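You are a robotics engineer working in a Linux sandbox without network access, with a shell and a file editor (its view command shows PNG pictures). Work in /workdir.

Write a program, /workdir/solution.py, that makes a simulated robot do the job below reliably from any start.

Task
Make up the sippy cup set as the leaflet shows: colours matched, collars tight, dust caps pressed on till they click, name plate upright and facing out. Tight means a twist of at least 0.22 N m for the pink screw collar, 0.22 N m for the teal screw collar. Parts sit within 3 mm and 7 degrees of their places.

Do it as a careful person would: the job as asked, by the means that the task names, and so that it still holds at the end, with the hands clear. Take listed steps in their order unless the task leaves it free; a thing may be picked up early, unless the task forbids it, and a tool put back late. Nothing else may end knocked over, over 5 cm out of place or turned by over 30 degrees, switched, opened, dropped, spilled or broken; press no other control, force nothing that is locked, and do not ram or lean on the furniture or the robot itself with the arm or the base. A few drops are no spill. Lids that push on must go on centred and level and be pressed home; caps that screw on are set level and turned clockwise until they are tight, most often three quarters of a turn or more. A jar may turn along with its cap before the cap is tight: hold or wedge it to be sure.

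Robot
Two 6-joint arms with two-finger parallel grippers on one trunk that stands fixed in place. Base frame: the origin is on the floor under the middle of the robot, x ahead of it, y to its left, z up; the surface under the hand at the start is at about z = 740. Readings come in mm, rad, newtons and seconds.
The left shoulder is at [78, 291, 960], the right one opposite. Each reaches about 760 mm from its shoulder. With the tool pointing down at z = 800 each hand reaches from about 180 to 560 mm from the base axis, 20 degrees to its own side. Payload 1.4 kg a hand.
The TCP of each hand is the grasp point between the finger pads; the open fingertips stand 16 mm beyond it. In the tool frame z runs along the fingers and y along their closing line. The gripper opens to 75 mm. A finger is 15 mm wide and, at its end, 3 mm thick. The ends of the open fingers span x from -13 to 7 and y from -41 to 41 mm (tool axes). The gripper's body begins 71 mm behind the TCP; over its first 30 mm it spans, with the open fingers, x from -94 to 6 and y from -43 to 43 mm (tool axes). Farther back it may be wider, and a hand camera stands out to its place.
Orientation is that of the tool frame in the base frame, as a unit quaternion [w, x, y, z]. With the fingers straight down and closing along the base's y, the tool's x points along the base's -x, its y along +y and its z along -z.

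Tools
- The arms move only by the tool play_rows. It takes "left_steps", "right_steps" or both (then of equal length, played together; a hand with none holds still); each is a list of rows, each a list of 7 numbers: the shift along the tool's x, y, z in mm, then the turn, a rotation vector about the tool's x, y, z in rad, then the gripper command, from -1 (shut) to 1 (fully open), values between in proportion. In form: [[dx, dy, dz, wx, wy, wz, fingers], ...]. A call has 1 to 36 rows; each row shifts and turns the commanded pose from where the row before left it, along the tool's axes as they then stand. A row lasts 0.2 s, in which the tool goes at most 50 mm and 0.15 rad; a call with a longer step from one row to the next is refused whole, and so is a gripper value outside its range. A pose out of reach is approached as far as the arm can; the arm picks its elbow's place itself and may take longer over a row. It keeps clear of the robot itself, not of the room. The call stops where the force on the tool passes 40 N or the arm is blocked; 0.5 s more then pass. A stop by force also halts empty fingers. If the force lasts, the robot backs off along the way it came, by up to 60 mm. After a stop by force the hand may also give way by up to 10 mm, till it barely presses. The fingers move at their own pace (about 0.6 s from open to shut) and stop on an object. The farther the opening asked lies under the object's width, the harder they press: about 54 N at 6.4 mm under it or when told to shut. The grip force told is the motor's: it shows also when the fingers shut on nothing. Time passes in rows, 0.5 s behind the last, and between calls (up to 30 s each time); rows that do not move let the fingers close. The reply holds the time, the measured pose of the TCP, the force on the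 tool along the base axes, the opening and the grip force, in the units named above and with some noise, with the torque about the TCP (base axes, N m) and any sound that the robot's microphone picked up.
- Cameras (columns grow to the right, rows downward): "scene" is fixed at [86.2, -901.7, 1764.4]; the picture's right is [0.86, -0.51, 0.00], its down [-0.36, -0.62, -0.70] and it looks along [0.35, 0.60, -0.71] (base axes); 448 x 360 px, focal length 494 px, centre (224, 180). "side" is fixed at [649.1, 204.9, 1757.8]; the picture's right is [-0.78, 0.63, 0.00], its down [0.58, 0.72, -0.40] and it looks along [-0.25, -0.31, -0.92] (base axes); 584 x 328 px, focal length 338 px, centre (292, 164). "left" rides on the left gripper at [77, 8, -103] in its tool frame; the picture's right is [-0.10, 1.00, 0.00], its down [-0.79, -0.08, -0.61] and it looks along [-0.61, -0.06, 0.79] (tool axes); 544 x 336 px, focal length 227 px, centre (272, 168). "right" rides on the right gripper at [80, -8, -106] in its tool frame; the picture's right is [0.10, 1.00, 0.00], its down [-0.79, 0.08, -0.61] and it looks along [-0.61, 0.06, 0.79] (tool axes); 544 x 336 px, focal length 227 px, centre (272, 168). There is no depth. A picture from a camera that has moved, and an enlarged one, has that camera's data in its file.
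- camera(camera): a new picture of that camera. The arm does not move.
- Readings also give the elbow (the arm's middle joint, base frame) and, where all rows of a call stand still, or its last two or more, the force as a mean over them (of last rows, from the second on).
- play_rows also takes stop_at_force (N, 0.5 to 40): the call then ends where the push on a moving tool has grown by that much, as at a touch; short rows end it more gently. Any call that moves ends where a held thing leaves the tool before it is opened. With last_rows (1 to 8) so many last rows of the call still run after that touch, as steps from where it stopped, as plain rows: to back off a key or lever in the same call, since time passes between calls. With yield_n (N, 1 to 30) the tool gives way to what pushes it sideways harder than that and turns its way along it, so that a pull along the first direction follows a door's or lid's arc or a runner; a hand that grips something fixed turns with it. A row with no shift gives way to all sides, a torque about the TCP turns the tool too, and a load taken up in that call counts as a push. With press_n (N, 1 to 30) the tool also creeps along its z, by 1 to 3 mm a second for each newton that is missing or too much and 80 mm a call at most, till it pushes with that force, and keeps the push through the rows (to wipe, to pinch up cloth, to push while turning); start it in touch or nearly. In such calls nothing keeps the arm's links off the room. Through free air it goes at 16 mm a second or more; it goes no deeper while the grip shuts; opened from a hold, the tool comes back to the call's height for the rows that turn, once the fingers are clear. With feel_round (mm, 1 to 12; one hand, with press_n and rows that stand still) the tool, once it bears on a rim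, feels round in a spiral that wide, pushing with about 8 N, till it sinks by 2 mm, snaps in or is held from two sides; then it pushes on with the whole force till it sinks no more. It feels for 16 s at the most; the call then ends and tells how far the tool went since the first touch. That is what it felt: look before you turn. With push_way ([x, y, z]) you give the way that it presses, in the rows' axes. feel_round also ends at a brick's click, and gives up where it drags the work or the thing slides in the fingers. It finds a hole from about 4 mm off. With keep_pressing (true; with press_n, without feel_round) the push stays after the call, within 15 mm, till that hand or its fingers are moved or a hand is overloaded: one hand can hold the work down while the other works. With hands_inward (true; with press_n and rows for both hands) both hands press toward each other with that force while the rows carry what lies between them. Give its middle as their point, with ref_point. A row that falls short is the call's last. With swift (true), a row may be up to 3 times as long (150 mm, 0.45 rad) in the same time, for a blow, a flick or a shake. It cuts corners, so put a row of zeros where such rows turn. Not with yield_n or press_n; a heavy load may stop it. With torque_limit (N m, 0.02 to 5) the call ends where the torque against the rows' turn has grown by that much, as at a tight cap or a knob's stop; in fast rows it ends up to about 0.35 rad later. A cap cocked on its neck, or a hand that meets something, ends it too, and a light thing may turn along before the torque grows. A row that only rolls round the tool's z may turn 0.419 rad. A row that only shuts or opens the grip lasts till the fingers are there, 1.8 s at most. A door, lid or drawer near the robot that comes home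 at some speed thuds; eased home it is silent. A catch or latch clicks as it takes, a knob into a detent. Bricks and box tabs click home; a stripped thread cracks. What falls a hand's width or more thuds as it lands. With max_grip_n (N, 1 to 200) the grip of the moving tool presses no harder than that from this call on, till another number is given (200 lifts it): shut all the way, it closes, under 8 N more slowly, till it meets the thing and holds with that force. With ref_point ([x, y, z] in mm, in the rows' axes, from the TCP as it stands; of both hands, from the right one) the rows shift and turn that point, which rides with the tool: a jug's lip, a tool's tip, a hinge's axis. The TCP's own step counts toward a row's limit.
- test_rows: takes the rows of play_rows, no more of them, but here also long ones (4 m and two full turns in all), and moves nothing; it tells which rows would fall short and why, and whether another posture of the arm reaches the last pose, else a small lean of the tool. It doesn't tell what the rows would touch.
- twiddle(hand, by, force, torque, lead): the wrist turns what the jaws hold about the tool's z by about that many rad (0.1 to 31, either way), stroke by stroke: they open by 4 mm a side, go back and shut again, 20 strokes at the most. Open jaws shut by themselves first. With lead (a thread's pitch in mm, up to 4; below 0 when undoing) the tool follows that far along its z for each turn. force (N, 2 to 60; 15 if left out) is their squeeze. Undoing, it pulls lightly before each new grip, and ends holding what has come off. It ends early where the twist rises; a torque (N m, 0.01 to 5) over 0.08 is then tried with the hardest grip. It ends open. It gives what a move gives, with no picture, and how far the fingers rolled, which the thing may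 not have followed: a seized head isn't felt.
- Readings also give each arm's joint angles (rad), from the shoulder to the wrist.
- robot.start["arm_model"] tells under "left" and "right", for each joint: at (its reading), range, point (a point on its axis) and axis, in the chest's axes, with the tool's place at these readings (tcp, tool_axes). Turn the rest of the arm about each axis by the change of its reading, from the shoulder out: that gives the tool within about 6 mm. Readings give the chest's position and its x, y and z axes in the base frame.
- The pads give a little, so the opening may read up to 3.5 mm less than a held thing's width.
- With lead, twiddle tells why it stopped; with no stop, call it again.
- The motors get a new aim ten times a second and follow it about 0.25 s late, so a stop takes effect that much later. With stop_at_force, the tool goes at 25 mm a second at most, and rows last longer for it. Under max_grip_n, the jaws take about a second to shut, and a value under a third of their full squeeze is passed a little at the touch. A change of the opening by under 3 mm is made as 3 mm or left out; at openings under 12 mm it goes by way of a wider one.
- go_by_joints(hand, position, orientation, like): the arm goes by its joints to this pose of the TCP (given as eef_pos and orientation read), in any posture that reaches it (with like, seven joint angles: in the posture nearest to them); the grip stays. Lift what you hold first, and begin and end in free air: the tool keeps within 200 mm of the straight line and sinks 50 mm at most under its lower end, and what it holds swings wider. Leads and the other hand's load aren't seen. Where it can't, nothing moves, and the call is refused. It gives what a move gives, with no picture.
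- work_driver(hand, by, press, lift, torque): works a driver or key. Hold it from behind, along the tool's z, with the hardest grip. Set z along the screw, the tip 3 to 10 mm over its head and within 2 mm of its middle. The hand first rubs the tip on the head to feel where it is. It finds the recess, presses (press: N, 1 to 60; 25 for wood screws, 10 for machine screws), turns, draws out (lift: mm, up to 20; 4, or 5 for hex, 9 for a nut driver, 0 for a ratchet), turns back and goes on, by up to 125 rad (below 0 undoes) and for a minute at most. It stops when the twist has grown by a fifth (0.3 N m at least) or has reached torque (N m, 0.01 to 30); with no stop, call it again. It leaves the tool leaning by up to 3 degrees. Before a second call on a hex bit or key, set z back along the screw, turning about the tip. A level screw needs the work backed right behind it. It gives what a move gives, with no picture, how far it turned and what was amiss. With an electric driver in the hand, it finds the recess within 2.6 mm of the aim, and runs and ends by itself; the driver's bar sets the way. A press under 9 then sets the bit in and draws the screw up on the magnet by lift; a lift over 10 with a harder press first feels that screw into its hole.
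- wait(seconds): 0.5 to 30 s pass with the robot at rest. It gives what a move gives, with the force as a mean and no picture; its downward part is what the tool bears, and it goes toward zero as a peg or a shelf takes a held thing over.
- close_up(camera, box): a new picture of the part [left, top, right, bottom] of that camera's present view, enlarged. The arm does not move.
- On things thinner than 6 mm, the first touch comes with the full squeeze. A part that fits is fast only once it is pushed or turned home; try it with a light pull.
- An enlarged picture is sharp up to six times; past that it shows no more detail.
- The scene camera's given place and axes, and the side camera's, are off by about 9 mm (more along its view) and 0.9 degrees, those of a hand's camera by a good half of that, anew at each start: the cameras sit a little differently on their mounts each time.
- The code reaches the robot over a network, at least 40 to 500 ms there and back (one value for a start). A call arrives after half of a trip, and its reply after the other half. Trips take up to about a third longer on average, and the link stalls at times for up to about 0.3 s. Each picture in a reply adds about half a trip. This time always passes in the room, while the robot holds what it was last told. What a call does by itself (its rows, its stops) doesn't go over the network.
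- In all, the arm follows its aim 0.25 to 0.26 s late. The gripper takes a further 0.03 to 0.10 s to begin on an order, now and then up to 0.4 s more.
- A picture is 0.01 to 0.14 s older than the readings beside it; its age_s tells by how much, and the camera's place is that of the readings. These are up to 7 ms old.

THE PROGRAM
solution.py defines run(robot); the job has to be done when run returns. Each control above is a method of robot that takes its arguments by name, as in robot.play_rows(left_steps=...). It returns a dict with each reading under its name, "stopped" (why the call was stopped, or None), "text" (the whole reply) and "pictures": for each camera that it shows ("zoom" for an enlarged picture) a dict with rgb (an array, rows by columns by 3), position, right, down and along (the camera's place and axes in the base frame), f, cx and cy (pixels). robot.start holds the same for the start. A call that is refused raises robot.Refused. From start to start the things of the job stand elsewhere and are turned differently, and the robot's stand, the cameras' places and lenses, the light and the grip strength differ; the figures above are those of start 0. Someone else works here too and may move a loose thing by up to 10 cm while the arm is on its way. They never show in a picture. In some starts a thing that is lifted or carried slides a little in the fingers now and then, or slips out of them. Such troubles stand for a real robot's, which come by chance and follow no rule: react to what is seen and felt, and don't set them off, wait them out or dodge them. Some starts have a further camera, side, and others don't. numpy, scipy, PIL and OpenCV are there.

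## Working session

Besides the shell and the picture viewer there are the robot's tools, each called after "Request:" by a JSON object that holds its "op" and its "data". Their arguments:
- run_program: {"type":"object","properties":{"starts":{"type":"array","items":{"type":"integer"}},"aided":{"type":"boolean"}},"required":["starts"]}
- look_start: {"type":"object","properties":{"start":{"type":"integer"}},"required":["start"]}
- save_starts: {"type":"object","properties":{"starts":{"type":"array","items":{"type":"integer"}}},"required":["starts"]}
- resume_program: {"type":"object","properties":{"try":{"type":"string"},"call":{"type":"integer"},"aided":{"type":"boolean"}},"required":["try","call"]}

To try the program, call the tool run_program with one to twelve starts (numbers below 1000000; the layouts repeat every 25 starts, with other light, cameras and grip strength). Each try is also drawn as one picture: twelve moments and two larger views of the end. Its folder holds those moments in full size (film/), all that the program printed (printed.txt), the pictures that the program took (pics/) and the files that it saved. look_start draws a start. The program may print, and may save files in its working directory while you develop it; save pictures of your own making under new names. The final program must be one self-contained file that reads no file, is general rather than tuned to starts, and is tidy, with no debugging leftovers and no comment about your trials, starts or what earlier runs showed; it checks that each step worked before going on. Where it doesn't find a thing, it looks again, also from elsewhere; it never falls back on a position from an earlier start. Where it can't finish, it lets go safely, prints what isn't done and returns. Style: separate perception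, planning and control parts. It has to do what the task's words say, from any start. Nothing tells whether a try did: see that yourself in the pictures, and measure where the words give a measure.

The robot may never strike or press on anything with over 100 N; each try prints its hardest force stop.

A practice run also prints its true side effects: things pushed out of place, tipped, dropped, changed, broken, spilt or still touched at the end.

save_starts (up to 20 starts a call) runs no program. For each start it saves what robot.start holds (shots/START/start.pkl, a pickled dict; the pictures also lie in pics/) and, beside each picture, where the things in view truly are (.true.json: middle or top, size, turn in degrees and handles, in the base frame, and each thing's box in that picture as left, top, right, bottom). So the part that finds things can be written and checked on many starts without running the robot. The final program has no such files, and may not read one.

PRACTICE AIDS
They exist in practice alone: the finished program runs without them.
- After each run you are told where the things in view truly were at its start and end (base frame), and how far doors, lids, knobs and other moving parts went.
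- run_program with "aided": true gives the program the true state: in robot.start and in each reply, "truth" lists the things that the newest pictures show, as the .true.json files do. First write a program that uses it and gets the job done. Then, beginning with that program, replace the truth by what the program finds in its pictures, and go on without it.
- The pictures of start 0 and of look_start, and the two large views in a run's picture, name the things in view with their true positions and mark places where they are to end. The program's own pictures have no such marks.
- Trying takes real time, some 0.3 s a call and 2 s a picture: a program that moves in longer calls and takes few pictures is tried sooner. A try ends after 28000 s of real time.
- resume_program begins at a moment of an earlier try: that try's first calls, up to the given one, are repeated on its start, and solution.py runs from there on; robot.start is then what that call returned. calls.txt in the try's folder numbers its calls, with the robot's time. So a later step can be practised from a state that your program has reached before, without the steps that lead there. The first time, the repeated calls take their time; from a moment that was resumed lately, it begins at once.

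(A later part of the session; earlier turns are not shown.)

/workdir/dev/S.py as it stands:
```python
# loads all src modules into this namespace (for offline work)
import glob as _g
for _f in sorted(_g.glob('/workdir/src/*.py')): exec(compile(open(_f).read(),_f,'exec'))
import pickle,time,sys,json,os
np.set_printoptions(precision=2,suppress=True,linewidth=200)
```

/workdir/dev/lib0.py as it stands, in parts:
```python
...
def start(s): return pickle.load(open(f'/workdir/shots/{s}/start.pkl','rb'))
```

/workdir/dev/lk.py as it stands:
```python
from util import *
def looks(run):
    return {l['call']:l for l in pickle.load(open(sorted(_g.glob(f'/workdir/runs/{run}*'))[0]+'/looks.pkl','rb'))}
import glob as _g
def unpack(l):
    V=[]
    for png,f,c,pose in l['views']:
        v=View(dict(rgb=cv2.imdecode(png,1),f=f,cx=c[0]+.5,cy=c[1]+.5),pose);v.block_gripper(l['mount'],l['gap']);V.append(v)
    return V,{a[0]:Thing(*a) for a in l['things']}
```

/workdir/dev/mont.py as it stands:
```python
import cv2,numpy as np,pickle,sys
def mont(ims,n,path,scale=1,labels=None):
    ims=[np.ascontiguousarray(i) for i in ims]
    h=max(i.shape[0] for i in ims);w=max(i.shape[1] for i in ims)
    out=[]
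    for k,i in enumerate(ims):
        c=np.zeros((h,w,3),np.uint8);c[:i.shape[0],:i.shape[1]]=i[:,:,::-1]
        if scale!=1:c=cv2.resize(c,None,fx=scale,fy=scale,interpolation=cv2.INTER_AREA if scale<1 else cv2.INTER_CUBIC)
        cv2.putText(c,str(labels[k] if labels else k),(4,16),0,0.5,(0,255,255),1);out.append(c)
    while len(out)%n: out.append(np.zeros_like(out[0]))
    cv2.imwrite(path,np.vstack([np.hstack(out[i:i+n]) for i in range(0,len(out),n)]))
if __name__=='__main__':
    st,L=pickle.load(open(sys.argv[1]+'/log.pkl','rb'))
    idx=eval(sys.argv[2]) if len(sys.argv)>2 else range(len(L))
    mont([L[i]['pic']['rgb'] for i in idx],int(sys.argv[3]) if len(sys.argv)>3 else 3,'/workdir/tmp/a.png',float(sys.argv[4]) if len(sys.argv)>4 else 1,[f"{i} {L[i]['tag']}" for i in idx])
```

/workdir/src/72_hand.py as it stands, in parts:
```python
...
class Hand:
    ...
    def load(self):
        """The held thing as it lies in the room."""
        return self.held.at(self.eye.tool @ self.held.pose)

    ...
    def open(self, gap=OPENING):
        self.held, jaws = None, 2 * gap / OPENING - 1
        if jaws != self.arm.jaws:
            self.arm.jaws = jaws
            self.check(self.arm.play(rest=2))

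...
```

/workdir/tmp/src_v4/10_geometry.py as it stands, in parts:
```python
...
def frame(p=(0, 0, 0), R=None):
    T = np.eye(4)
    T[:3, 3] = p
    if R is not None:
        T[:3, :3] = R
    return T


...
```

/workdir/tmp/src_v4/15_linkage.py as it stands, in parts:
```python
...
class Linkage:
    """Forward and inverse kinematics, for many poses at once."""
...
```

```bash
cd /workdir; cat src/40_vision.py; cat dev/x_dbg.py; cat dev/lg.sh dev/ev.sh dev/build.py
```

```text
# ======================================================================
# Perception: pictures, and fitting a shape's edges to them.
# ======================================================================

def ramp(value, low, high):
    return np.clip((value - low) / (high - low), 0, 1)


def white_balance(rgb):
    """Gains that make the commonest pale colour of a picture, which is the table's, a neutral grey."""
    logs = np.log(np.asarray(rgb, float)[::3, ::3, :3].reshape(-1, 3) + 4)
    logs = logs[logs.mean(1) > np.median(logs.mean(1))]
    casts, cast = logs - logs.mean(1, keepdims=True), np.zeros(3)
    for width in (0.15, 0.1, 0.06, 0.04, 0.03):
        weight = np.exp(-np.sum((casts - cast) ** 2, axis=1) / width ** 2) + 1e-9
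        cast = weight @ casts / weight.sum()
    return np.exp(-cast)


def likeness(rgb, colour):
    logs = np.log(rgb + 6)
    red, blue, light = logs[..., 0] - logs[..., 1], logs[..., 2] - logs[..., 1], logs.mean(-1)
    if colour in ("black", "white"):
        plain = ramp(np.hypot(red, blue), 0.2, 0.12)
        dark = ramp(np.percentile(light, 85) - light, 0.45, 0.7)
        if colour == "black":
            return plain * dark
        table = plain * (1 - dark)
        around = cv2.blur(table * light, (61, 61)) / (cv2.blur(table, (61, 61)) + 1e-6)
        return table * ramp(light - around - 2 * blue, 0.06, 0.2)
    bluish = blue / (np.abs(red) + 0.03)
    rosy = ramp(bluish, -0.45, -0.1) * ramp(bluish, 0.8, 0.65)
    minty = ramp(np.abs(bluish), 0.75, 0.5)
    return ramp(light, 2.9, 3.3) * {
        "pink": ramp(red, 0.42, 0.55) * rosy,
        "pale pink": ramp(red, 0.09, 0.16) * ramp(red, 0.55, 0.42) * rosy,
        "teal": ramp(-red, 0.42, 0.55) * minty,
        "pale teal": ramp(-red, 0.09, 0.16) * ramp(-red, 0.55, 0.42) * minty,
        "purple": ramp(red, 0.12, 0.22) * ramp(bluish, -0.5, -0.2) * ramp(rgb[..., 0], 160, 125),
        "wood": ramp(red, 0.06, 0.12) * ramp(-blue, 0.16, 0.26),
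    }[colour]


class View:
    """A picture with the pose of its camera (columns: right, down, along)."""

    def __init__(self, picture, pose=None, balance=1.0):
        self.rgb = (np.asarray(picture["rgb"])[..., :3] * balance).astype(np.float32)
        self.f = float(picture["f"])
        self.centre = np.array([picture["cx"], picture["cy"]]) - 0.5
        self.size = np.array(self.rgb.shape[1::-1])
        if pose is None:
            axes = np.c_[picture["right"], picture["down"], picture["along"]]
            pose = frame(picture["position"], Rotation.from_matrix(axes).as_matrix())
        self.pose = pose
        self.blocked, self.mount = np.zeros(self.rgb.shape[:2], bool), None
        self.smooth = cv2.GaussianBlur(self.rgb, (0, 0), 0.7)
        self.maps = {}

    @property
    def eye(self):
        return self.pose[:3, 3]

    def project(self, P):
        C = (np.asarray(P, float) - self.eye) @ self.pose[:3, :3]
        depth = np.maximum(C[..., 2:], 1.0)
        return self.centre + self.f * C[..., :2] / depth, depth[..., 0]

    def ray(self, uv):
        xy = (np.asarray(uv, float) - self.centre) / self.f
        return np.concatenate([xy, np.ones_like(xy[..., :1])], -1) @ self.pose[:3, :3].T

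    def on_level(self, uv, z):
        ray = self.ray(uv)
        return self.eye + ray * ((z - self.eye[2]) / np.minimum(ray[..., 2:], -1e-3))

    def contains(self, uv, margin=2):
        return np.all((uv >= margin) & (uv <= self.size - 1 - margin), axis=-1)

    def shows(self, P):
        """Which points are in the picture and not behind the fingers."""
        uv, depth = self.project(P)
        px = np.clip(np.round(uv), 0, self.size - 1).astype(int)
        behind = self.blocked[px[..., 1], px[..., 0]]
        if self.mount is not None:
            behind &= apply(self.mount @ inv(self.pose), P)[..., 0] < FINGER_FRONT
        return self.contains(uv) & (depth > 20) & ~behind

    def sees(self, P, things):
        """Which points are shown and not behind any of these things."""
        seen = self.shows(P)
        for thing in things:
            if seen.any():
                seen[seen] = ~thing.hides(P[seen], self.eye)
        return seen

    def block_gripper(self, mount, gap):
        """Marks the pixels that the gripper covers; mount is the camera's pose in the tool frame."""
        covered = np.zeros(self.rgb.shape[:2], np.uint8)
        for piece in gripper_pieces(gap):
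            corners = self.project(apply(self.pose @ inv(mount), piece))[0]
            cv2.fillConvexPoly(covered, cv2.convexHull(np.round(corners).astype(np.int32)), 1)
        self.blocked, self.mount = cv2.dilate(covered, np.ones((5, 5), np.uint8)) > 0, mount

    def grain(self, blur):
        """The direction of nearby edges at each pixel, as the cosine and sine of twice their normal's angle."""
        if blur not in self.maps:
            gx, gy = (cv2.Sobel(self.smooth, -1, *axis) / 8 for axis in ((1, 0), (0, 1)))
            xx, xy, yy = (np.mean(v, axis=-1) for v in (gx * gx, gx * gy, gy * gy))
            field = np.dstack([xx - yy, 2 * xy]) / (xx + yy + 3.0 ** 2)[..., None]
            self.maps[blur] = cv2.GaussianBlur(field, (0, 0), blur) * np.float32(np.hypot(1, blur / 1.2))
        return self.maps[blur]

    def tint(self, colour):
        """How much each pixel looks like a colour, from 0 to 1."""
        if colour not in self.maps:
            self.maps[colour] = likeness(self.smooth, colour).astype(np.float32)
        return self.maps[colour]

    def sample(self, image, uv):
        flat = uv.reshape(len(uv), -1, 2).astype(np.float32)
        values = cv2.remap(image, flat[..., 0], flat[..., 1], cv2.INTER_LINEAR, borderMode=cv2.BORDER_REPLICATE)
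        return values.reshape(uv.shape[:-1] + image.shape[2:])

    def across(self, P, T):
        """Pixels of edge points, their normals there, and the pixels moved along these per mm of each point."""
        uv, depth = self.project(P)
        tangent = unit(self.project(P + 0.2 * T)[0] - uv)
        normal = np.c_[-tangent[:, 1], tangent[:, 0]]
        inward = -np.einsum("ij,ij->i", normal, uv - self.centre)
        slope = np.c_[self.f * normal, inward] / depth[:, None] @ self.pose[:3, :3].T
        return uv, normal, slope

    def profiles(self, uv, normal, reach, width):
        """Colours along each normal from -reach to reach, averaged along the edge."""
        tangent = np.c_[normal[:, 1], -normal[:, 0]]
        out = np.arange(-reach, reach + 1)[None, :, None, None] * normal[:, None, None]
        side = np.arange(-width, width + 1)[None, None, :, None] * tangent[:, None, None]
        return self.sample(self.smooth, uv[:, None, None] + out + side).mean(2)


class Sighting:
    """Edge points of a shape in one view, each with the likeliest places of a picture edge beside it."""

    PEAKS = 4

    def __init__(self, view, P, T, reach, lines=False):
        self.view, self.lines = view, lines
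        self.uv, self.normal, _ = view.across(P, T)
        if lines:
            grey = view.profiles(self.uv, self.normal, reach + 3, 3).mean(-1)
            response = grey[:, 2:-2] - (grey[:, :-4] + grey[:, 4:]) / 2
            response *= 3 * (np.abs(grey[:, :-4] - grey[:, 4:]) < 8)
        else:
            colours = view.profiles(self.uv, self.normal, reach + 2, 1)
            step = colours[:, 2:] - colours[:, :-2]
            grey = step.mean(-1, keepdims=True)
            response = np.sqrt(grey[..., 0] ** 2 + 4 * np.mean((step - grey) ** 2, axis=-1))
        left, middle, right = response[:, :-2], response[:, 1:-1], response[:, 2:]
        peak = np.where((middle > left) & (middle >= right), middle, 0)
        offset = np.arange(-reach, reach + 1) + (right - left) / (2 * np.maximum(2 * middle - left - right, 1e-6))
        offset = np.clip(offset, -reach - 1, reach + 1)
        peak *= view.contains(self.uv[:, None] + offset[..., None] * self.normal[:, None], 1)
        best = np.argsort(-peak, axis=1)[:, :self.PEAKS]
        self.offsets = np.take_along_axis(offset, best, 1)
        peak = np.maximum(np.take_along_axis(peak, best, 1), 0)
        self.strengths = peak ** 2 / (peak ** 2 + 8.0 ** 2) * np.sqrt(peak / (peak[:, :1] + 1e-6))

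    def match(self, P, T, tolerance):
        """For the points as they now lie: miss in pixels, its weight, and its slope."""
        uv, _, slope = self.view.across(P, T)
        miss = self.offsets - np.einsum("ij,ij->i", uv - self.uv, self.normal)[:, None]
        merit = self.strengths / (1 + (miss / tolerance) ** 2) ** 2
        rows, best = np.arange(len(P)), merit.argmax(1)
        return miss[rows, best], merit[rows, best], slope


class Thing:
    """A thing of some kind at a pose.

    The doubt is the covariance of a step about its pivot, or None where the pose counts as exact.
    """

    def __init__(self, name, kind, pose=None, doubt=None, colour=None):
        self.name, self.kind, self.shape, self.colour = name, kind, SHAPES[kind], colour
        self.pose, self.doubt, self.pivot = pose, doubt, self.shape.middle

    def at(self, pose, doubt=None):
        other = copy.copy(self)
        other.pose, other.doubt = pose, doubt
        return other

    def after(self, step):
        """The pose after a step about the pivot."""
        return nudged(self.hub, step) @ frame(-self.pivot)

    @property
    def hub(self):
        return self.pose @ frame(self.pivot)

    @property
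    def middle(self):
        return apply(self.pose, self.shape.middle)

    @property
    def skin(self):
        return apply(self.pose, self.shape.skin)

    def distance(self, P):
        return self.shape.distance(apply(inv(self.pose), P))

    def hides(self, P, eye):
        back = inv(self.pose)
        return self.shape.hides(apply(back, P), apply(back, eye))

    def pixel_size(self, view):
        """How many mm a pixel of the view covers on this thing."""
        return (self.distance(view.eye[None])[0] + min(self.shape.radius / 2, 40)) / view.f

    def outline(self, view, others=(), pixels=7, lines=False):
        """Points and tangents of the edges (or lines) that the view shows of this thing."""
        spacing = GRID if lines else pixels * self.pixel_size(view)
        P, T = self.shape.lines if lines else self.shape.edges(apply(inv(self.pose), view.eye), spacing)
        P, T = apply(self.pose, P), T @ self.pose[:3, :3].T
        apart = np.linalg.norm(view.project(P + spacing * T)[0] - view.project(P)[0], axis=1)
        share = np.minimum(apart / (0.6 * pixels), 1)
        if lines:
            share *= np.abs(np.sum(view.across(P, T)[2] * np.cross(T, UP), axis=1)) * GRID > pixels
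        seen = np.diff(np.floor(np.cumsum(share) + 0.5), prepend=0) > 0
        seen[seen] = view.sees(P[seen], [other for other in others if other.name != self.name])
        return P[seen], T[seen]


class Group:
    """The shape of things that move as one, in the frame of the first. Rings, which sit loosely, give no edges."""

    lines = None

    def __init__(self, things):
        first = things[0]
        self.members = [thing.at(inv(first.pose) @ thing.pose) for thing in things]
        self.sparse, self.middle, self.radius = first.shape.sparse, first.shape.middle, first.shape.radius

    def distance(self, P):
        return np.min([member.distance(P) for member in self.members], axis=0)

    def hides(self, P, eye):
        return np.any([member.hides(P, eye) for member in self.members], axis=0)

    def edges(self, eye, spacing):
        strokes = []
        for member in self.members:
            if member.kind != "ring":
                P, T = member.shape.edges(apply(inv(member.pose), eye), spacing)
                strokes.append((apply(member.pose, P), T @ member.pose[:3, :3].T))
        P, T = joined(strokes)
        seen = ~self.hides(P, eye)
        return P[seen], T[seen]


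def grouped(things):
    """The first of these things, with the shape of them all."""
    whole = copy.copy(things[0])
    if len(things) > 1:
        whole.shape = Group(things)
    return whole


def spread(shift, turn):
    """A pose covariance from standard deviations of the shift (mm) and the turn (degrees)."""
    return np.diag(np.r_[np.ones(3) * shift, np.ones(3) * turn * DEG] ** 2)


# A fit of the first quality is no chance likeness; one of the second leaves no room for a clearly better one.
BELIEVABLE, PLAIN_FIT = 0.24, 0.55


class Fit:
    """Moves things, and the camera if it is in doubt, until their edges lie on those of the pictures.

    With a camera_doubt, all the views were taken from one place. The priors name where a thing's hub
    or the camera is expected, if not where it starts.
    """

    def __init__(self, views, things, others=(), camera_doubt=None, priors=()):
        self.views, self.things, self.others = views, things, list(others)
        self.loose = [t for t in things if t.doubt is not None]
        self.moves_camera, priors = camera_doubt is not None, dict(priors)
        self.priors = [(priors.get(t.name, t.hub), np.linalg.inv(t.doubt)) for t in self.loose]
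        if self.moves_camera:
            self.priors.append((priors.get("camera", views[0].pose), np.linalg.inv(camera_doubt)))

    def poses(self):
        return [t.hub for t in self.loose] + [self.views[0].pose] * self.moves_camera

    def run(self, reach, finest=0.0):
        """Looks for edges up to reach mm away, then ever nearer, down to a pixel or two."""
        pixel = min(t.pixel_size(v) for t in self.things for v in self.views)
        while True:
            sightings = self.sight(reach)
            for _ in range(4):
                self.step(sightings, reach / 3)
            if reach < max(2.5 * pixel, finest):
                return self
            reach /= 2.2

    def sight(self, reach):
        sightings = []
        for view, thing in itertools.product(self.views, self.things):
            pixel, back = thing.pixel_size(view), inv(thing.pose)
            ruled = thing.shape.lines is not None and reach < GRID / 3
            for lines in (False, True)[:1 + ruled]:
                P, T = thing.outline(view, self.others, lines=lines)
                if len(P):
                    sighting = Sighting(view, P, T, int(np.clip(reach / pixel, 3, 40)), lines)
                    sightings.append((thing, sighting, apply(back, P), T @ back[:3, :3].T, pixel))
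        return sightings

    def step(self, sightings, tolerance):
        size = 6 * len(self.priors)
        normal, pull = np.zeros((size, size)), np.zeros(size)
        self.support, self.tally = 0.0, {t.name: np.zeros(2) for t in self.things}
        for thing, sighting, P, T, pixel in sightings:
            P, T = apply(thing.pose, P), T @ thing.pose[:3, :3].T
            width = max(tolerance / pixel, 0.9)
            miss, merit, slope = sighting.match(P, T, width)
            self.support += merit.sum()
            if not sighting.lines:
                self.tally[thing.name] += merit.sum(), len(merit)
            J = np.zeros((len(P), size))
            if thing.doubt is not None:
                k = 6 * self.loose.index(thing)
                J[:, k:k + 6] = np.c_[slope, np.cross(P - thing.hub[:3, 3], slope)]
            if self.moves_camera:
                J[:, -6:] = -np.c_[slope, np.cross(P - sighting.view.eye, slope)]
            weight = merit / width
            normal += J.T @ (J * weight[:, None])
            pull += J.T @ (weight * miss)
        self.strain = 0.0
        for i, (pose, (prior, firmness)) in enumerate(zip(self.poses(), self.priors)):
            k, back = slice(6 * i, 6 * i + 6), difference(prior, pose)
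            normal[k, k] += firmness
            pull[k] += firmness @ back
            self.strain += back @ firmness @ back
        self.covariance = np.linalg.inv(normal)
        steps = (self.covariance @ pull).reshape(-1, 6)
        for thing, step in zip(self.loose, steps):
            thing.pose = thing.after(step)
        if self.moves_camera:
            pose = nudged(self.views[0].pose, steps[-1])
            for view in self.views:
                view.pose = pose

    def quality(self, thing):
        """The share of the thing's edge points that found their edge."""
        found, sought = self.tally[thing.name]
        return found / (sought + 8)

    def doubt(self, thing=None):
        """What doubt is left about a thing, or else about the camera."""
        k = 6 * (len(self.loose) if thing is None else self.loose.index(thing))
        return self.covariance[k:k + 6, k:k + 6]


def edge_scores(view, P, T, moved, blur):
    """For each set of moved points (n, points, 3), how many of them lie on edges that run their way."""
    normal = view.across(P, T)[1]
    twice = np.c_[normal[:, 0] ** 2 - normal[:, 1] ** 2, 2 * normal[:, 0] * normal[:, 1]]
    uv = view.project(moved)[0]
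    return (np.minimum(np.sum(view.sample(view.grain(blur), uv) * twice, -1), 1) * view.contains(uv)).sum(1)


def stepped(P, steps, pivot):
    """Points after each of many steps about a pivot."""
    return (P - pivot) @ Rotation.from_rotvec(-steps[:, 3:]).as_matrix() + pivot + steps[:, None, :3]


def draws(doubt, count):
    """Steps spread as the doubt says, the first of them none at all."""
    steps = np.random.default_rng(0).multivariate_normal(np.zeros(6), doubt, count, check_valid="ignore")
    steps[0] = 0
    return steps
import pickle,time,traceback,os,sys
np.set_printoptions(precision=1,suppress=True,linewidth=200,legacy="1.25")
LOGF=open('log.txt','w');PICS=[];CALLS=[0];TRUTH={};Q={}
def log(*a): print('[%d]'%CALLS[0],*a,file=LOGF,flush=True)
class Spy:
    def __init__(s,r): s.r=r;s.start=r.start;s.Refused=r.Refused
    def __getattr__(s,n):
        f=getattr(s.r,n)
        def g(**k):
            CALLS[0]+=1;o=f(**k)
            for t in o.get('truth') or []: TRUTH[t['name']+(str(round(t['centre'][1]/60)) if 'spout' in t['name'] or 'block' in t['name'] else '')]=t
            if n not in('camera','close_up'):
                sd='left' if 'left_steps' in k else 'right';Q['clock']=o['clock']
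                extra=[l for l in o['text'].split('\n') if l and not l.startswith(('clock','left_','right_','chest','truth','left joints','right joints'))]
                log('   ',n,sd[0],len(k.get(sd+'_steps',[])),{a:b for a,b in k.items() if 'steps' not in a} or '',np.array(o[sd+'_eef_pos']),'F',np.array(o[sd+'_contact_force']),'M',o[sd+'_moment'],'gap',o[sd+'_finger_gap'],o[sd+'_grip_force'],o['stopped'] or '',' '.join(extra)[:400])
            return o
        return g
def _draw(im,view,P,col):
    for u in view.project(P)[0]:
        if abs(u).max()<5000: cv2.circle(im,(int(u[0]*16),int(u[1]*16)),14,col,-1,cv2.LINE_AA,4)
def snap(view,things,others,label):
    im=np.clip(view.rgb,0,255).astype('u1')
    for t,c in zip(things,((255,255,0),(255,0,0),(0,255,0),(0,255,0))):
        if t: _draw(im,view,t.outline(view,others,9)[0],c)
    cv2.putText(im,'%d %s'%(CALLS[0],label),(4,16),0,.5,(0,255,255),1);os.makedirs('dbg',exist_ok=True);cv2.imwrite('dbg/%04d.jpg'%CALLS[0],im[:,:,::-1])
def D(A,B): return difference(A,B)*[1,1,1,57.3,57.3,57.3]
def pack(v): return (cv2.imencode('.png',np.clip(v.rgb,0,255).astype('u1'))[1],v.f,v.centre,v.pose)
def things_of(sc): return [(t.name,t.kind,t.pose,t.doubt,t.colour) for t in sc.others()]
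_track=track
def track(thing,steps,views,*a):
    p=thing.pose;r=_track(thing,steps,views,*a);Q['stand' if len(views)==1 else 'target']=(round(r[0],2),D(thing.pose,p));return r
_th=track_held
def track_held(*a):
    r=_th(*a);Q['held']=round(r[0],2);return r
_cu=Eye.close_up
def close_up(self,view,P):
    z=_cu(self,view,P);Q['views']=[z,view];return z
Eye.close_up=close_up
_look=Eye.look
def look(self,target=None,held=None,steps=(),spot=None):
    t0=self.tool;p0=target and target.pose;h0=held and held.pose;before=things_of(self.scene)
    for k in('stand','target','held'): Q.pop(k,None)
    ok=_look(self,target,held,steps,spot);views=Q['views'];load=held and held.at(self.tool@held.pose)
    s=Q.get('stand');t=Q.get('target')
    log('look',self.arm.side[0],'' if ok else 'FAIL','dtool',D(self.tool,t0)[:3],*(('|',target.name,t[0],t[1],target.pose[:3,3]) if t else ()),*(('| stand',s[0],s[1][[0,1,5]]) if s else ()),*(('| held',Q['held'],D(held.pose,h0)) if held else ()))
    snap(views[0],[target,load],self.scene.others()+([load] if load else []),'%s %s'%(target and target.name,t and t[0]))
    PICS.append(dict(call=CALLS[0],views=[pack(v) for v in views],mount=self.calibration.mount,gap=self.arm.gap,target=target and target.name,held=held and (held.name,held.kind,held.pose,held.colour,h0,held.doubt),things=things_of(self.scene),before=before,p0=p0))
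    return ok
Eye.look=look
def _wrap(cls,name,fmt):
    f=cls[name] if isinstance(cls,dict) else getattr(cls,name)
    def g(*a,**k):
        log('>',name,fmt(*a))
        try: return f(*a,**k)
        except Mishap as e: log('! ',name,e);raise
    if isinstance(cls,dict): cls[name]=g
    else: setattr(cls,name,g)
_wrap(Hand,'approach',lambda s,t,g:(s.side,t.name,g.family,t.pose[:3,3],round(lean(t.pose)/DEG)))
_wrap(Hand,'line_up',lambda s,a,seat,h,w:(h,w))
_wrap(Hand,'lower',lambda s,a,seat,h,*f:(h,f,'miss',D(shifted(a.pose@seat,UP*h),s.load.pose)))
_wrap(Hand,'set_down',lambda s,a,seat:(a.name,(a.pose@seat)[:3,3]))
_wrap(Hand,'withdraw',lambda s:s.side if s.grasp else '-')
_wrap(Hand,'travel',lambda s,T,*a:(s.side,T[:3,3]))
_wrap(Job,'survey',lambda s:'')
_wrap(Job,'inspect',lambda s,t,*a:t.name)
_wrap(globals(),'screw',lambda h,c,g,a,t:(c.name,g.family,round(a/DEG),round(t.angle/DEG)))
_wrap(globals(),'swivel',lambda h,c,g,a:(c.name,g.family,round(a/DEG)))
_wrap(globals(),'press_on',lambda h,c,g:(c.name,g.family))
_note=Thread.note
def note(self,step,twist):
    _note(self,step,twist);log('twist',round(self.angle/DEG),'%.2f'%twist,'run %.2f'%np.median(self.running),'snug'*bool(self.snug),'TIGHT'*bool(self.tight))
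Thread.note=note
_sits=sits
def sits(t,p):
    r=_sits(t,p)
    if length((t.pose-p)[:3,3])<40: log('sits',t.name,r,D(t.pose,p))
    return r
_find=Scene.find
def find(self,thing,views):
    was=self.things.get(thing.name);was=was and was.pose;_find(self,thing,views);t=self.things.get(thing.name)
    if was is None or t is None or length((was-t.pose)[:3,3])>3: log('find',thing.name,t and t.pose[:3,3],t and round(lean(t.pose)/DEG),'was',None if was is None else was[:3,3])
Scene.find=find
_mb=Scene.move_board
def move_board(self,m):
    log('MISHAP(no) board slid',D(m@self.things['board'].pose,self.things['board'].pose));_mb(self,m)
Scene.move_board=move_board
_hs=has_strayed
def has_strayed(t,*a):
    r=_hs(t,*a)
    if r: log('MISHAP(no) strayed',t.name)
    return r
_stock=Scene.take_stock
def take_stock(self,views):
    pickle.dump(([(*pack(v),v.mount) for v in views],things_of(self),self.riders,self.clutter.outside),open('survey_%d.pkl'%CALLS[0],'wb'));_stock(self,views)
Scene.take_stock=take_stock
_ach=Job.achieve
def achieve(self,step,*a):
    nm=(step.args[0] if hasattr(step,'args') else step.__name__)+' '+a[0]
    if SKIP:
        if SKIP[0]==nm: SKIP.pop()
        return True
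    log('STEP',nm);r=_ach(self,step,*a);log('DONE' if r else 'FAILED',nm,'clock',Q.get('clock'));save_state(self,nm);return r
Job.achieve=achieve;SKIP=[]
_fh=Job.free_hands
def free_hands(self):
    e=sys.exc_info()[1]
    if e: log('MISHAP',e)
    _fh(self)
Job.free_hands=free_hands
def save_state(job,tag):
    S=dict(things=things_of(job.scene),riders=job.scene.riders,clutter=job.scene.clutter.outside,call=CALLS[0],hands={},tag=tag)
    for s,h in job.hands.items():
        c=h.eye.calibration;S['hands'][s]=dict(balance=h.eye.balance,told=c.told_mount,mount=c.mount,sights=c.sights,solver=c.solver,weights=getattr(c,'weights',None),fix=h.eye.fix,aim=h.arm.aim,sag=h.arm.sag,jaws=h.arm.jaws,parked=h.parked)
    pickle.dump(S,open('state_%d.pkl'%CALLS[0],'wb'))
def restore(job,S):
    job.scene.things={a[0]:Thing(*a) for a in S['things']};job.scene.clutter.outside=S['clutter'];job.scene.riders=S['riders'];job.scene.stale=False
    for s,h in job.hands.items():
        d=S['hands'][s];c=h.eye.calibration;h.eye.balance=d['balance'];c.told_mount=d['told'];c.mount=d['mount'];c.sights=d['sights'];c.solver=d['solver'];c.weights=d['weights'];h.eye.fix=d['fix'];h.arm.aim=d['aim'];h.arm.jaws=d['jaws'];h.arm.sag=d['sag'];h.parked=d['parked']
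def load_state(robot,run,call):
    S=pickle.load(open(f'/workdir/runs/{run}/state_{call}.pkl','rb'));now=robot.start;robot.start=st=pickle.load(open(f'/workdir/runs/{run}/start.pkl','rb'));job=Job(robot);robot.start=now
    pickle.dump(st,open('start.pkl','wb'));restore(job,S);CALLS[0]=S['call'];SKIP.append(S['tag']);o=robot.wait(seconds=0.5)
    for h in job.hands.values(): h.arm.note(o)
    return job
_run=run
def main(robot): _run(robot)
def resume(robot,run,call):
    job=load_state(robot,run,call);print(job.make_up());job.clear_off()
def run(robot):
    robot=Spy(robot);t0=time.time()
    if 'arm_model' in robot.start: pickle.dump(robot.start,open('start.pkl','wb'))
    try: main(robot)
    except Exception: log(traceback.format_exc());print(traceback.format_exc()[-600:])
    pickle.dump(PICS,open('looks.pkl','wb'));log('T',time.time()-t0,'cpu',time.process_time())
def tr(n):
    t=TRUTH.get(n);return t and (t['centre'],t['yaw'],t['tilt'])
#!/bin/bash
# lg.sh run from to [noplay]
f=$(ls -d /workdir/runs/$1*|head -1)/log.txt
awk -v a=$2 -v b=$3 '{ if (match($0,/^\[[0-9]+\]/)) n=substr($0,2,RLENGTH-2)+0; if (n>=a && n<=b) print }' $f | ( [ -n "$4" ] && grep -v -E 'play_rows [lr] [0-9]+  \[.*[0-9] +$' || cat ) | sed 's/array//g; s/np.float64//g; s/  */ /g; s/play_rows //; s/stops so far.*//; s/\[ /[/g; s/\. / /g; s/[(),]//g' | cut -c1-${W:-220}
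#!/bin/bash
# ev.sh RUNNO : events of all starts of a run
for d in /workdir/runs/$1*; do echo "== $(basename $d)"; grep -E '^\[[0-9]+\] (DONE|FAILED|MISHAP|look.*FAIL|sits.*False|T |! .*stopped)' $d/log.txt | sed 's/  */ /g; s/ clock.*//' | awk '{ if ($2=="DONE") printf "%s%s.%s ", $1, substr($3,1,4), substr($4,1,1); else printf "\n   %s\n", substr($0,1,'${W:-150}') }' | grep -v '^$'; done
import glob,sys
def source(upto=99,extra=()):
    fs=[f for f in sorted(glob.glob('/workdir/src/*.py')) if int(f.split('/')[-1][:2])<=upto]
    return '\n\n\n'.join(open(f).read().strip('\n') for f in fs+list(extra))+'\n'
if __name__=='__main__':
    upto=int(sys.argv[1]) if len(sys.argv)>1 else 99
    s=source(upto,sys.argv[2:]); compile(s,'solution.py','exec'); open('/workdir/solution.py','w').write(s); print(len(s.split('\n')),'lines')
```

```bash
cd /workdir; cp -r src tmp/src_v5; W=210 dev/lg.sh 025_start130 20 175 noplay
```

```text
[20] > travel 'right' [440. -250. 975.]
[22] > travel 'right' [430. -70. 975.]
[24] > travel 'right' [440. -420. 975.]
[26] find stand [530.5 -170.2 749.1] 0 was None
[26] find block 1 [417.4 332 749 ] 0 was None
[26] find block 2 [417.6 184 749 ] 0 was None
[26] find teal cup [507.7 86.8 749 ] 0 was None
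[26] find pink cup [554.3 13.6 749 ] 0 was None
[26] find teal ring [417.6 183.8 752.4] 0 was None
[26] find pink ring [445.8 441 742.8] 58 was None
[26] find teal collar [400.8 -45.1 749 ] 0 was None
[26] find pink collar [381.8 64.8 749 ] 0 was None
[26] find teal cap [381.5 -134.1 749 ] 0 was None
[26] find pink cap [538.1 205.2 749 ] 0 was None
[26] find teal spout [547.2 272.1 749 ] 0 was None
[26] find pink spout [631.8 282.3 740 ] 0 was None
[26] find plate [409.8 -240 749 ] 0 was None
[26] > approach 'right' 'teal cup' 52 35 0 0 [507.7 86.8 749 ] 0
[26] > travel 'right' [462.5 61.9 891.9]
[29] look r dtool [-0.8 -1 -2.1] | teal cup 0.6 [-0 0.3 0 -0 -0 -0.6] [507.7 87.1 749 ]
[34] look r dtool [0.5 -1.5 -0.2] | teal cup 0.6 [0 -0 0 -0 -0 -0.] [507.7 87.1 749.1]
[37] r 3 {'max_grip_n': 25} [517.2 92 817.5] F [4.1 4.5 2.1] M [-0.08 0.07 0.04] gap 57.8 22.3 
[41] look r dtool [-1.4 0.7 0.6] | held 0.62 [0.7 -0 0.6 -0 -0 -0 ]
[41] > set_down 'stand' [537.5 -238.2 761.1]
[41] > travel 'right' [537.4 -238.1 854.7]
[43] > line_up 25 1.5
[45] look r dtool [1 -4.4 1.7] | stand 0.72 [0 -0.4 0 0 0 0.1] [530.5 -170.6 749.1] | held 0.56 [-0 -0 0 -0 -0.1 -0 ]
[48] look r dtool [0.2 0.2 -0 ] | stand 0.74 [-0 0 0 0 0 0.] [530.5 -170.5 749.1] | held 0.57 [0 -0 -0 0 0 0.]
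[48] > lower 17  'miss' [-1.1 -0.8 -9.1 -0.2 0.3 0 ]
[51] > line_up 17 0.8
[53] look r dtool [0.1 0.1 0.2] | stand 0.69 [0.3 -0.2 -0 0 -0 -0 ] [530.8 -170.7 749.1] | held 0.6 [0 -0.1 0 0 0 -0 ]
[58] look r dtool [-0.2 0.7 -0.2] | stand 0.73 [-0.1 0 0 0 -0 0 ] [530.7 -170.7 749.1] | held 0.59 [-0 0 -0 -0 -0 0.]
[61] look r dtool [-0.2 1 -0.2] | stand 0.73 [0 -0.1 0 0 -0 -0 ] [530.7 -170.8 749.1] | held 0.59 [-0 -0 0 0 -0 -0.]
[67] look r dtool [-0 0.2 0.2] | stand 0.74 [-0.1 0 0 0 -0 0 ] [530.7 -170.8 749.1] | held 0.59 [-0 0 -0 -0 0 0.]
[67] > lower 0.5 7 'miss' [-0.6 -0.2 -16.2 0.1 0  0.1]
[75] look r dtool [-0.2 -0.2 0.4] | stand 0.7 [0.1 0.1 0 0 -0 -0 ] [530.8 -170.7 749.1] | held 0.66 [1 0.1 -0.8 -0 0.9 0 ]
[75] sits teal cup True [-0.1 -1.1 -0 -0.6 0.2 -0.1]
[75] > withdraw right
[80] look r dtool [0 0.6 0.3] | teal cup 0.59 [0 0.2 0.1 -0.2 0.3 0 ] [537.9 -238.6 761 ] | stand 0.67 [-0.3 0.1 0 ]
[80] sits teal cup True [0.4 0 0.1 -0.2 0.3 0 ]
[80] DONE cup teal clock 149.8
[80] STEP cup pink
[80] > approach 'right' 'pink cup' 52 35 0 0 [554.3 13.6 749 ] 0
[80] > travel 'right' [522.3 -26.9 891.8]
[83] look r dtool [0.7 0.6 0.5] | pink cup 0.61 [0.5 0.1 0.1 -0 0 -0.1] [554.9 13.7 749.1]
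[87] look r dtool [1 -1.7 0.3] | pink cup 0.59 [-0.1 0.2 0 -0 0 -0 ] [554.8 13.9 749.1]
[92] r 3 {'max_grip_n': 25} [562.2 21.2 814.4] F [10.5 7.7 1.3] M [-0.08 0.11 0.02] gap 57.8 22.9 
[96] look r dtool [-0.5 0.1 0.1] | held 0.62 [0.4 0 -1.1 -0 -0.1 0 ]
[96] > set_down 'stand' [537.4 -102.6 761.3]
[96] > travel 'right' [537.5 -102.5 854.1]
[98] > line_up 25 1.5
[100] look r dtool [0.4 -0.2 -1 ] | stand 0.71 [-0.1 0.1 -0 0 0 -0.2] [530.3 -170.5 749.1] | held 0.61 [0.1 -0.1 -0 0.1 -0 -0 ]
[100] > lower 17  'miss' [1  0.7 -6.4 -0  -0.1 -0 ]
[105] > line_up 17 0.8
[107] look r dtool [0.2 -0.8 -0 ] | stand 0.69 [-0 0.1 -0 -0 -0 -0.1] [530.3 -170.4 749.1] | held 0.61 [0 -0 0 0 0 -0.]
[115] look r dtool [-0.6 1.3 0.6] | stand 0.72 [-0.1 -0.2 -0 0 0 0.1] [530.3 -170.6 749 ] | held 0.63 [0 0.1 -0 -0 -0 0 ]
[120] look r dtool [-0.3 0.8 0.4] | stand 0.75 [0 -0.1 -0 0 0 0 ] [530.3 -170.7 749 ] | held 0.63 [-0 -0 -0 0 -0 -0.]
[123] look r dtool [0.1 -0 -0.2] | stand 0.73 [0.1 0.1 -0 0 0 0 ] [530.4 -170.6 749 ] | held 0.62 [0 -0 -0 0 -0 -0.]
[123] > lower 0.5 7 'miss' [0.5 0.3 -16.5 0.2 -0.3 0 ]
[131] look r dtool [-0.1 0.2 0.3] | stand 0.74 [0.2 0.2 -0 -0 -0 0 ] [530.6 -170.4 749 ] | held 0.62 [0.9 0.1 -0.5 -0.1 0.5 0 ]
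[131] sits pink cup True [-1 -1.2 -0.5 -0.4 0.4 0 ]
[131] > withdraw right
[136] look r dtool [-0.5 -0.4 0.2] | pink cup 0.59 [-1.3 -1 0.1 -0.3 0.1 0.8] [536.3 -103.4 761.2] | stand 0.63 [-0.3 -0.6 0.2]
[136] sits pink cup True [-0.7 -0.4 0 -0.3 0.1 0.6]
[136] DONE cup pink clock 218.2
[136] STEP ring teal
[136] > approach 'right' 'teal ring' 138 35 0 0 [417.6 183.8 752.4] 0
[136] > travel 'right' [393.9 157.9 853.4]
[139] look r dtool [0.2 2.8 -0.1] | teal ring 0.62 [0.6 0.4 -0.4 0.4 -0.2 -0.1] [418.1 184.3 752 ]
[144] look r dtool [-0.3 0.9 -0.5] | teal ring 0.59 [0 0 -0 -0.1 0.1 -0.2] [418.1 184.3 752 ]
[147] r 3 {'max_grip_n': 18} [424.3 182.7 813.2] F [-0.2 -0.1 1.1] M [-0.02 0.0 -0.03] gap 55.9 15.7 
[150] look r dtool [0.3 0.7 -0.5] | held 0.5 [0.5 0.2 -0.6 -0.4 0.2 -0.2]
[150] > set_down 'teal cup' [537.4 -239.2 801.3]
[150] > travel 'right' [533.1 -244.1 892.4]
[151] r 28 [425.4 182 883.7] F [2.1 3.5 -1.3] M [-0.08 0.04 0.0] gap 55.9 15.6 right hand out of reach approached as far as the arm can: row 3 row 3: the arm is stretched; short by 15.0 mm and 0.0 rad
[153] > line_up 32 1.5
[155] look r FAIL dtool [-0.6 -0.3 0.6] | teal cup 0.12 [0 0 0 0 0 0.] [537 -239.4 760.8] | stand 0.41 [-0.1 -0.3 -0.3] | held 0.58 [-3.2 0.9 2.2 -1.2 -4.5 0.2]
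[155] ! line_up the teal cup is not where it should be
[155] ! set_down the teal cup is not where it should be
[155] MISHAP the teal cup is not where it should be
[155] > withdraw -
[156] > set_down 'block 2' [417.6 184  752 ]
[156] > travel 'right' [414.4 179.4 843.6]
[157] r 29 [375.9 190.4 901.6] F [-2.5 -2.8 0.6] M [0.05 -0.01 -0.03] gap 55.4 16.9 right hand out of reach approached as far as the arm can: row 25 row 25: the arm can't take that pose from this posture; short
[158] r 7 [398.3 182.2 871.1] F [0.1 2.3 -1.4] M [-0.07 0.02 -0.06] gap 55.4 16.7 right hand out of reach approached as far as the arm can: row 4 row 4: the arm can't take that pose from this posture; short by 
[159] r 4 [409.2 183.3 866.4] F [-0.9 -1.5 1.7] M [0.05 -0.04 -0.01] gap 55.4 16.0 right hand out of reach approached as far as the arm can: row 2 row 2: the arm can't take that pose from this posture; short by
[160] r 3 [408 176.9 855.1] F [2.3 3.1 -4.2] M [-0.11 0.03 -0.02] gap 55.4 16.2 right hand out of reach approached as far as the arm can: row 1 row 1: the arm can't take that pose from this posture; short by 7.
[161] r 3 [416.3 183.4 857.7] F [-2.4 -2 0.9] M [0.05 -0.08 -0.05] gap 55.4 16.4 right hand out of reach approached as far as the arm can: row 1 row 1: the arm is stretched; short by 5.0 mm and 0.0 rad
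[162] r 3 [415.1 179.8 853.7] F [-0.3 2.2 -1 ] M [0.0 0.02 -0.04] gap 55.4 16.1 right hand out of reach approached as far as the arm can: row 1 row 1: the arm is stretched; short by 5.0 mm and 0.0 rad
[163] r 2 [417.2 181.3 854.5] F [-2 -1.1 1.5] M [0.05 -0.08 -0.03] gap 55.4 15.8 right hand out of reach approached as far as the arm can: row 1 row 1: the arm is stretched; short by 11.0 mm and 0.0 rad
[164] r 2 [417.9 180.5 851 ] F [-0.1 1.4 -1.7] M [-0.04 -0.08 -0.05] gap 55.4 16.8 right hand out of reach approached as far as the arm can: row 1 row 1: the arm is stretched; short by 11.0 mm and 0.017 rad
[164] ! travel the right arm falls short
[164] ! set_down the right arm falls short
[164] > set_down 'block 1' [417.4 332  752 ]
[164] ! set_down the teal ring cannot be set down as it is held
[164] > set_down 'block 2' [418.1 184.3 752 ]
[164] > travel 'right' [414  180.1 843.5]
[165] r 3 [417.2 179 847.9] F [1.1 2.2 -3.4] M [-0.07 0.09 0.02] gap 55.4 16.3 right hand out of reach approached as far as the arm can: row 1 row 1: the arm is stretched; short by 3.0 mm and 0.052 rad
[166] r 3 [417.6 177.9 846.9] F [1.7 1.8 -1.6] M [0.0 0.06 0.06] gap 55.4 16.5 right hand out of reach approached as far as the arm can: row 1 row 1: the arm is stretched; short by 4.0 mm and 0.035 rad
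[167] r 2 [418.3 178.4 846.9] F [1.3 2.6 -2 ] M [-0.06 0.03 0.06] gap 55.4 16.4 right hand out of reach approached as far as the arm can: row 1 row 1: the arm is stretched; short by 9.0 mm and 0.105 rad
[168] r 2 [420.2 181.8 849.8] F [-2.2 -3 1.7] M [0.08 -0.02 0.05] gap 55.4 16.2 right hand out of reach approached as far as the arm can: row 1 row 1: the arm is stretched; short by 8.0 mm and 0.087 rad
[169] r 2 [417.9 178.6 847.3] F [3.9 4.4 -2.1] M [-0.08 0.03 0.07] gap 55.4 16.9 right hand out of reach approached as far as the arm can: row 1 row 1: the arm is stretched; short by 6.0 mm and 0.07 rad
[170] r 2 [417.5 178.9 844.6] F [3.9 4.2 -1.5] M [-0.05 0.07 0.07] gap 55.4 16.3 right hand out of reach approached as far as the arm can: row 1 row 1: the arm is stretched; short by 5.0 mm and 0.035 rad
[171] r 2 [417.5 178.9 844.6] F [2.6 3.1 -1.9] M [-0.03 0.06 0.05] gap 55.4 16.6 right hand out of reach approached as far as the arm can: row 1 row 1: the arm is stretched; short by 9.0 mm and 0.052 rad
[172] r 2 [417.8 179.8 844.8] F [2.7 4.1 -1 ] M [-0.04 0.01 0.03] gap 55.4 16.3 right hand out of reach approached as far as the arm can: row 1 row 1: the arm is stretched; short by 9.0 mm and 0.052 rad
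[172] ! travel the right arm falls short
[172] ! set_down the right arm falls short
[173] r 11 {'stop_at_force': 8} [419.4 182.1 837.7] F [-0.5 -1.6 0.9] M [0.01 -0.04 -0.01] gap 55.4 16.3 stopped in row 4 right hand: the force on the tool changed by as much as was asked; the commanded pose no
[173] > withdraw right
[175] r 36 [629.9 -109.4 747.2] F [5.4 2 -3.7] M [0.05 0.1 0.01] gap 75.1 0.0 right hand out of reach approached as far as the arm can: row 28 row 28: the arm is stretched; short by 13.0 mm and 0.017 rad
```

```bash
cd /workdir; cat dev/show.py dev/wide.py; ls runs/025_start130 runs/025_start130/film | head -60; cat runs/025_start130/printed.txt | head -30
```

```text
import sys,glob,cv2,numpy as np
sys.path.insert(0,'/workdir/dev')
from mont import mont
r=sorted(glob.glob('/workdir/runs/%s*'%sys.argv[1]))[0];a,b=int(sys.argv[2]),int(sys.argv[3]);sc=float(sys.argv[4]) if len(sys.argv)>4 else .75
F=[f for f in sorted(glob.glob(r+'/dbg/*.jpg')) if a<=int(f[-8:-4])<=b]
mont([cv2.imread(f)[:,:,::-1] for f in F],int(1650/544/sc),'/workdir/tmp/a.png',sc,['']*len(F))
from lk import *
L=looks(sys.argv[1]);ims=[]
cs=[int(c) for c in sys.argv[2].split(',')]
for c in cs:
    l=L[c];V,T=unpack(l);ims.append(overlay(V[1],list(T.values()),list(T.values()),1.5))
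mont(ims,2,'/workdir/tmp/a.png',1,cs)
runs/025_start130:
calls.txt
dbg
film
film.png
log.txt
looks.pkl
pics
printed.txt
solution.py
start.pkl
state_136.pkl
state_179.pkl
state_302.pkl
state_383.pkl
state_438.pkl
state_491.pkl
state_515.pkl
state_523.pkl
state_539.pkl
state_563.pkl
state_80.pkl
survey_211.pkl
survey_26.pkl
survey_332.pkl
survey_375.pkl

runs/025_start130/film:
00_0s.png
01_27s.png
02_96s.png
03_129s.png
04_164s.png
05_229s.png
06_294s.png
07_439s.png
08_546s.png
09_685s.png
10_945s.png
11_1011s.png
Taking stock: the teal cup is not where it should be.
Taking stock: the pink cup is not where it should be.
Taking stock: the right arm falls short.
Taking stock: the right arm falls short.
Taking stock: the right arm falls short.
Taking stock: the right arm falls short.
Taking stock: the right arm falls short.
Taking stock: the right arm falls short.
Taking stock: the right arm falls short.
Taking stock: the right arm falls short.
Taking stock: the right arm falls short.
Taking stock: the right arm falls short.
Taking stock: the right arm falls short.
Taking stock: the right arm falls short.
Taking stock: the right arm falls short.
Taking stock: the right arm falls short.
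Taking stock: the right arm falls short.
Taking stock: the right arm falls short.
Not done: put on the teal handle ring; put on the pink handle ring; put a spout on the teal cup; put a spout on the pink cup; screw the teal collar tight; screw the pink collar tight; turn the teal handles along the stand; turn the pink handles along the stand; put the name plate into its slot; press on the teal dust cap; press on the pink dust cap; leave the teal handles along the stand; leave the pink handles along the stand.
```

```bash
cd /workdir/dev; cat lib0.py | head -20; cat > /tmp/t.py <<'E'
from lib0 import *
import pickle,glob
np.set_printoptions(precision=2,suppress=True,linewidth=200)
st=pickle.load(open('/workdir/runs/025_start130/start.pkl','rb'))
m=st['arm_model']['right']
for k in m: print(k,np.array(m[k]).round(2).tolist())
chest = frame(st["chest position"], np.transpose(st["chest axes"]))
L=Linkage(m,chest);print(L.low,L.high,abs(L.upper),abs(L.fore),abs(L.hand),L.shoulder,L.wrist,L.base)
for r in sorted(glob.glob('/workdir/runs/025_*')):
    A=[]
    for f in glob.glob(r+'/state_*.pkl'):
        S=pickle.load(open(f,'rb'));A.append(S['hands']['right']['sag']*[1,1,1,57.3,57.3,57.3])
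    print(r[-3:],np.mean(A,0),np.std(A,0))
E
PYTHONPATH=. python3 /tmp/t.py; grep -n "\[157\]\|\[158\]\|\[161\]" ../runs/025_start130/log.txt | cut -c1-600
```

```text
import json,pickle,glob,numpy as np,cv2
def truth(s):
    T={}
    for f in glob.glob(f'/workdir/shots/{s}/pics/*.true.json'):
        for t in json.load(open(f))['things']:
            T[(t['name'],tuple(t.get('centre',t.get('top',()))))]=t
    return sorted(T.values(),key=lambda t:t['name'])
def start(s): return pickle.load(open(f'/workdir/shots/{s}/start.pkl','rb'))
187:[157]     play_rows r 29  [375.9 190.4 901.6] F [-2.5 -2.8  0.6] M [0.05, -0.01, -0.03] gap 55.4 16.9  right hand out of reach, approached as far as the arm can: row 25 (row 25: the arm can't take that pose from this posture; short by 12.0 mm and 0.0 rad)
188:[158]     play_rows r 7  [398.3 182.2 871.1] F [ 0.1  2.3 -1.4] M [-0.07, 0.02, -0.06] gap 55.4 16.7  right hand out of reach, approached as far as the arm can: row 4 (row 4: the arm can't take that pose from this posture; short by 13.0 mm and 0.0 rad)
191:[161]     play_rows r 3  [416.3 183.4 857.7] F [-2.4 -2.   0.9] M [0.05, -0.08, -0.05] gap 55.4 16.4  right hand out of reach, approached as far as the arm can: row 1 (row 1: the arm is stretched; short by 5.0 mm and 0.0 rad)Traceback (most recent call last):
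  File "/tmp/t.py", line 1, in <module>
    from lib0 import *
  File "/workdir/dev/lib0.py", line 1, in <module>
    import json,pickle,glob,numpy as np,cv2
ModuleNotFoundError: No module named 'cv2'
```

```bash
cd /workdir/dev; which -a python3 python; python3 -c "import sys;print(sys.path)"; echo $PYTHONPATH; head -12 lk.py util.py; cat ed.py
```

```text
/bin/python3
/bin/python
==> lk.py <==
from util import *
def looks(run):
    return {l['call']:l for l in pickle.load(open(sorted(_g.glob(f'/workdir/runs/{run}*'))[0]+'/looks.pkl','rb'))}
import glob as _g
def unpack(l):
    V=[]
    for png,f,c,pose in l['views']:
        v=View(dict(rgb=cv2.imdecode(png,1),f=f,cx=c[0]+.5,cy=c[1]+.5),pose);v.block_gripper(l['mount'],l['gap']);V.append(v)
    return V,{a[0]:Thing(*a) for a in l['things']}

==> util.py <==
exec(open('/workdir/dev/S.py').read())
from mont import mont
from lib0 import start,truth
def draw(view,P,col=(255,0,0),scale=1,im=None,r=10):
    if im is None: im=cv2.resize(np.clip(view.rgb,0,255).astype('u1'),None,fx=scale,fy=scale,interpolation=cv2.INTER_CUBIC)
    for u in (view.project(P)[0]+.5)*scale-.5:
        if abs(u).max()<5000: cv2.circle(im,(int(u[0]*16),int(u[1]*16)),r,col,-1,cv2.LINE_AA,4)
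    return im
def overlay(view,things,others=(),scale=1,px=5):
    im=draw(view,np.zeros((0,3)),scale=scale)
    for t in things:
        draw(view,t.outline(view,others,px)[0],(255,255,0),scale,im)
def sub(f,a,b,n=1):
    p='/workdir/src/'+f if '/' not in f else f;s=open(p).read();assert s.count(a)>=1,(f,a);assert n==0 or s.count(a)==n,(f,a,s.count(a));open(p,'w').write(s.replace(a,b))
```

```bash
cd /workdir/dev; cat S.py; sed -i 's/from lib0 import \*/from util import */' /tmp/t.py; cat > /workdir/dev/py <<'E'
#!/bin/bash
export OMP_NUM_THREADS=1 OPENBLAS_NUM_THREADS=1
cd /workdir/dev; PYTHONPATH=/workdir/dev:$PYTHONPATH python3 "$@"
E
chmod +x py; ./py /tmp/t.py
```

```text
# loads all src modules into this namespace (for offline work)
import glob as _g
for _f in sorted(_g.glob('/workdir/src/*.py')): exec(compile(open(_f).read(),_f,'exec'))
import pickle,time,sys,json,os
np.set_printoptions(precision=2,suppress=True,linewidth=200)
at [-0.44, 0.09, 0.0, 1.77, 1.28, 1.58, -0.44]
range [[-2.58, 3.02], [-1.54, 2.06], [0.0, 0.0], [0.03, 3.05], [-1.54, 1.54], [0.03, 3.11], [-2.06, 2.06]]
point [[60.0, -300.0, -40.9], [78.1, -308.6, 0.0], [78.1, -308.6, 0.0], [99.3, -318.7, 262.9], [326.9, -426.8, 250.9], [362.9, -443.9, 177.1], [327.3, -427.4, 141.6]]
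axis [[0.0, 0.0, 1.0], [0.43, 0.9, 0.0], [0.0, 0.0, 0.0], [0.43, 0.9, 0.0], [0.43, 0.9, 0.0], [-0.9, 0.43, -0.01], [0.0, -0.01, -1.0]]Traceback (most recent call last):
  File "/tmp/t.py", line 6, in <module>
    for k in m: print(k,np.array(m[k]).round(2).tolist())
                        ~~~~~~~~~~~~~~~~~~~~^^^
numpy._core._exceptions._UFuncOutputCastingError: Cannot cast ufunc 'multiply' output from dtype('float64') to dtype('bool') with casting rule 'same_kind'
```

```bash
cd /workdir/dev; sed -i 's/^for k in m: .*/print(m.keys(),[m[k] for k in m if k not in ("at","range","point","axis")])/' /tmp/t.py; ./py /tmp/t.py
```

```text
dict_keys(['at', 'range', 'point', 'axis', 'slides', 'tcp', 'tool_axes']) [[False, False, False, False, False, False, False], [283.4, -428.5, 10.6], [[-1.0, 0.0074, -0.0008], [0.0074, 0.9999, -0.011], [0.0007, -0.011, -0.9999]]]
[-2.58 -1.54  0.24 -1.54  0.03 -2.06] [3.02 2.06 3.05 1.54 3.11 2.06] 263.9466978436459 252.2525911263333 74.01197712494282 (40.89999999999998+20.039211491735735j) [ -43.99   -0.02 -166.26] [  60.1 -300.   919.3]
127 [   5.27 -342.48  -77.52    0.41    0.71   -2.37] [3.22 1.3  1.3  0.18 0.28 0.26]
128 [ 0.15 -0.21  0.35  0.14 -0.13  0.2 ] [1.21 0.89 1.55 0.17 0.3  0.42]
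129 [-1.14  0.7   0.21  0.07 -0.36  0.09] [1.17 1.05 1.74 0.18 0.28 0.23]
130 [ 2616.27 -6273.51   262.02   -19.34    -3.2     23.83] [4026.94 7644.32 1058.69   18.07    9.3    33.92]
131 [ 1620.36 -2696.89   373.16     0.56    10.34    26.71] [3428.75 6724.07  620.19    8.56   13.52   60.81]
132 [-0.42  1.19  1.18 -0.   -0.23  0.18] [0.72 1.4  1.55 0.25 0.19 0.32]
133 [-0.1   1.04  1.83  0.52 -0.45  0.05] [1.56 1.73 1.8  0.59 0.44 0.36]
134 [-1.14  1.6   0.25  0.12 -0.32 -0.04] [0.95 1.32 1.64 0.17 0.24 0.28]
135 [-0.89  0.8   1.53  0.14 -0.17 -0.05] [1.24 1.35 1.59 0.19 0.23 0.35]
136 [-0.46 -0.75  1.45  0.01 -0.05  0.2 ] [1.34 1.15 1.53 0.13 0.21 0.26]
137 [-0.35 -1.05  0.17  0.34 -0.13 -0.01] [1.01 1.5  1.65 0.14 0.19 0.26]
139 [  5.05 -14.14  -7.83   2.32   0.86   1.5 ] [11.27 35.3  43.89  3.26  2.03  4.23]
```

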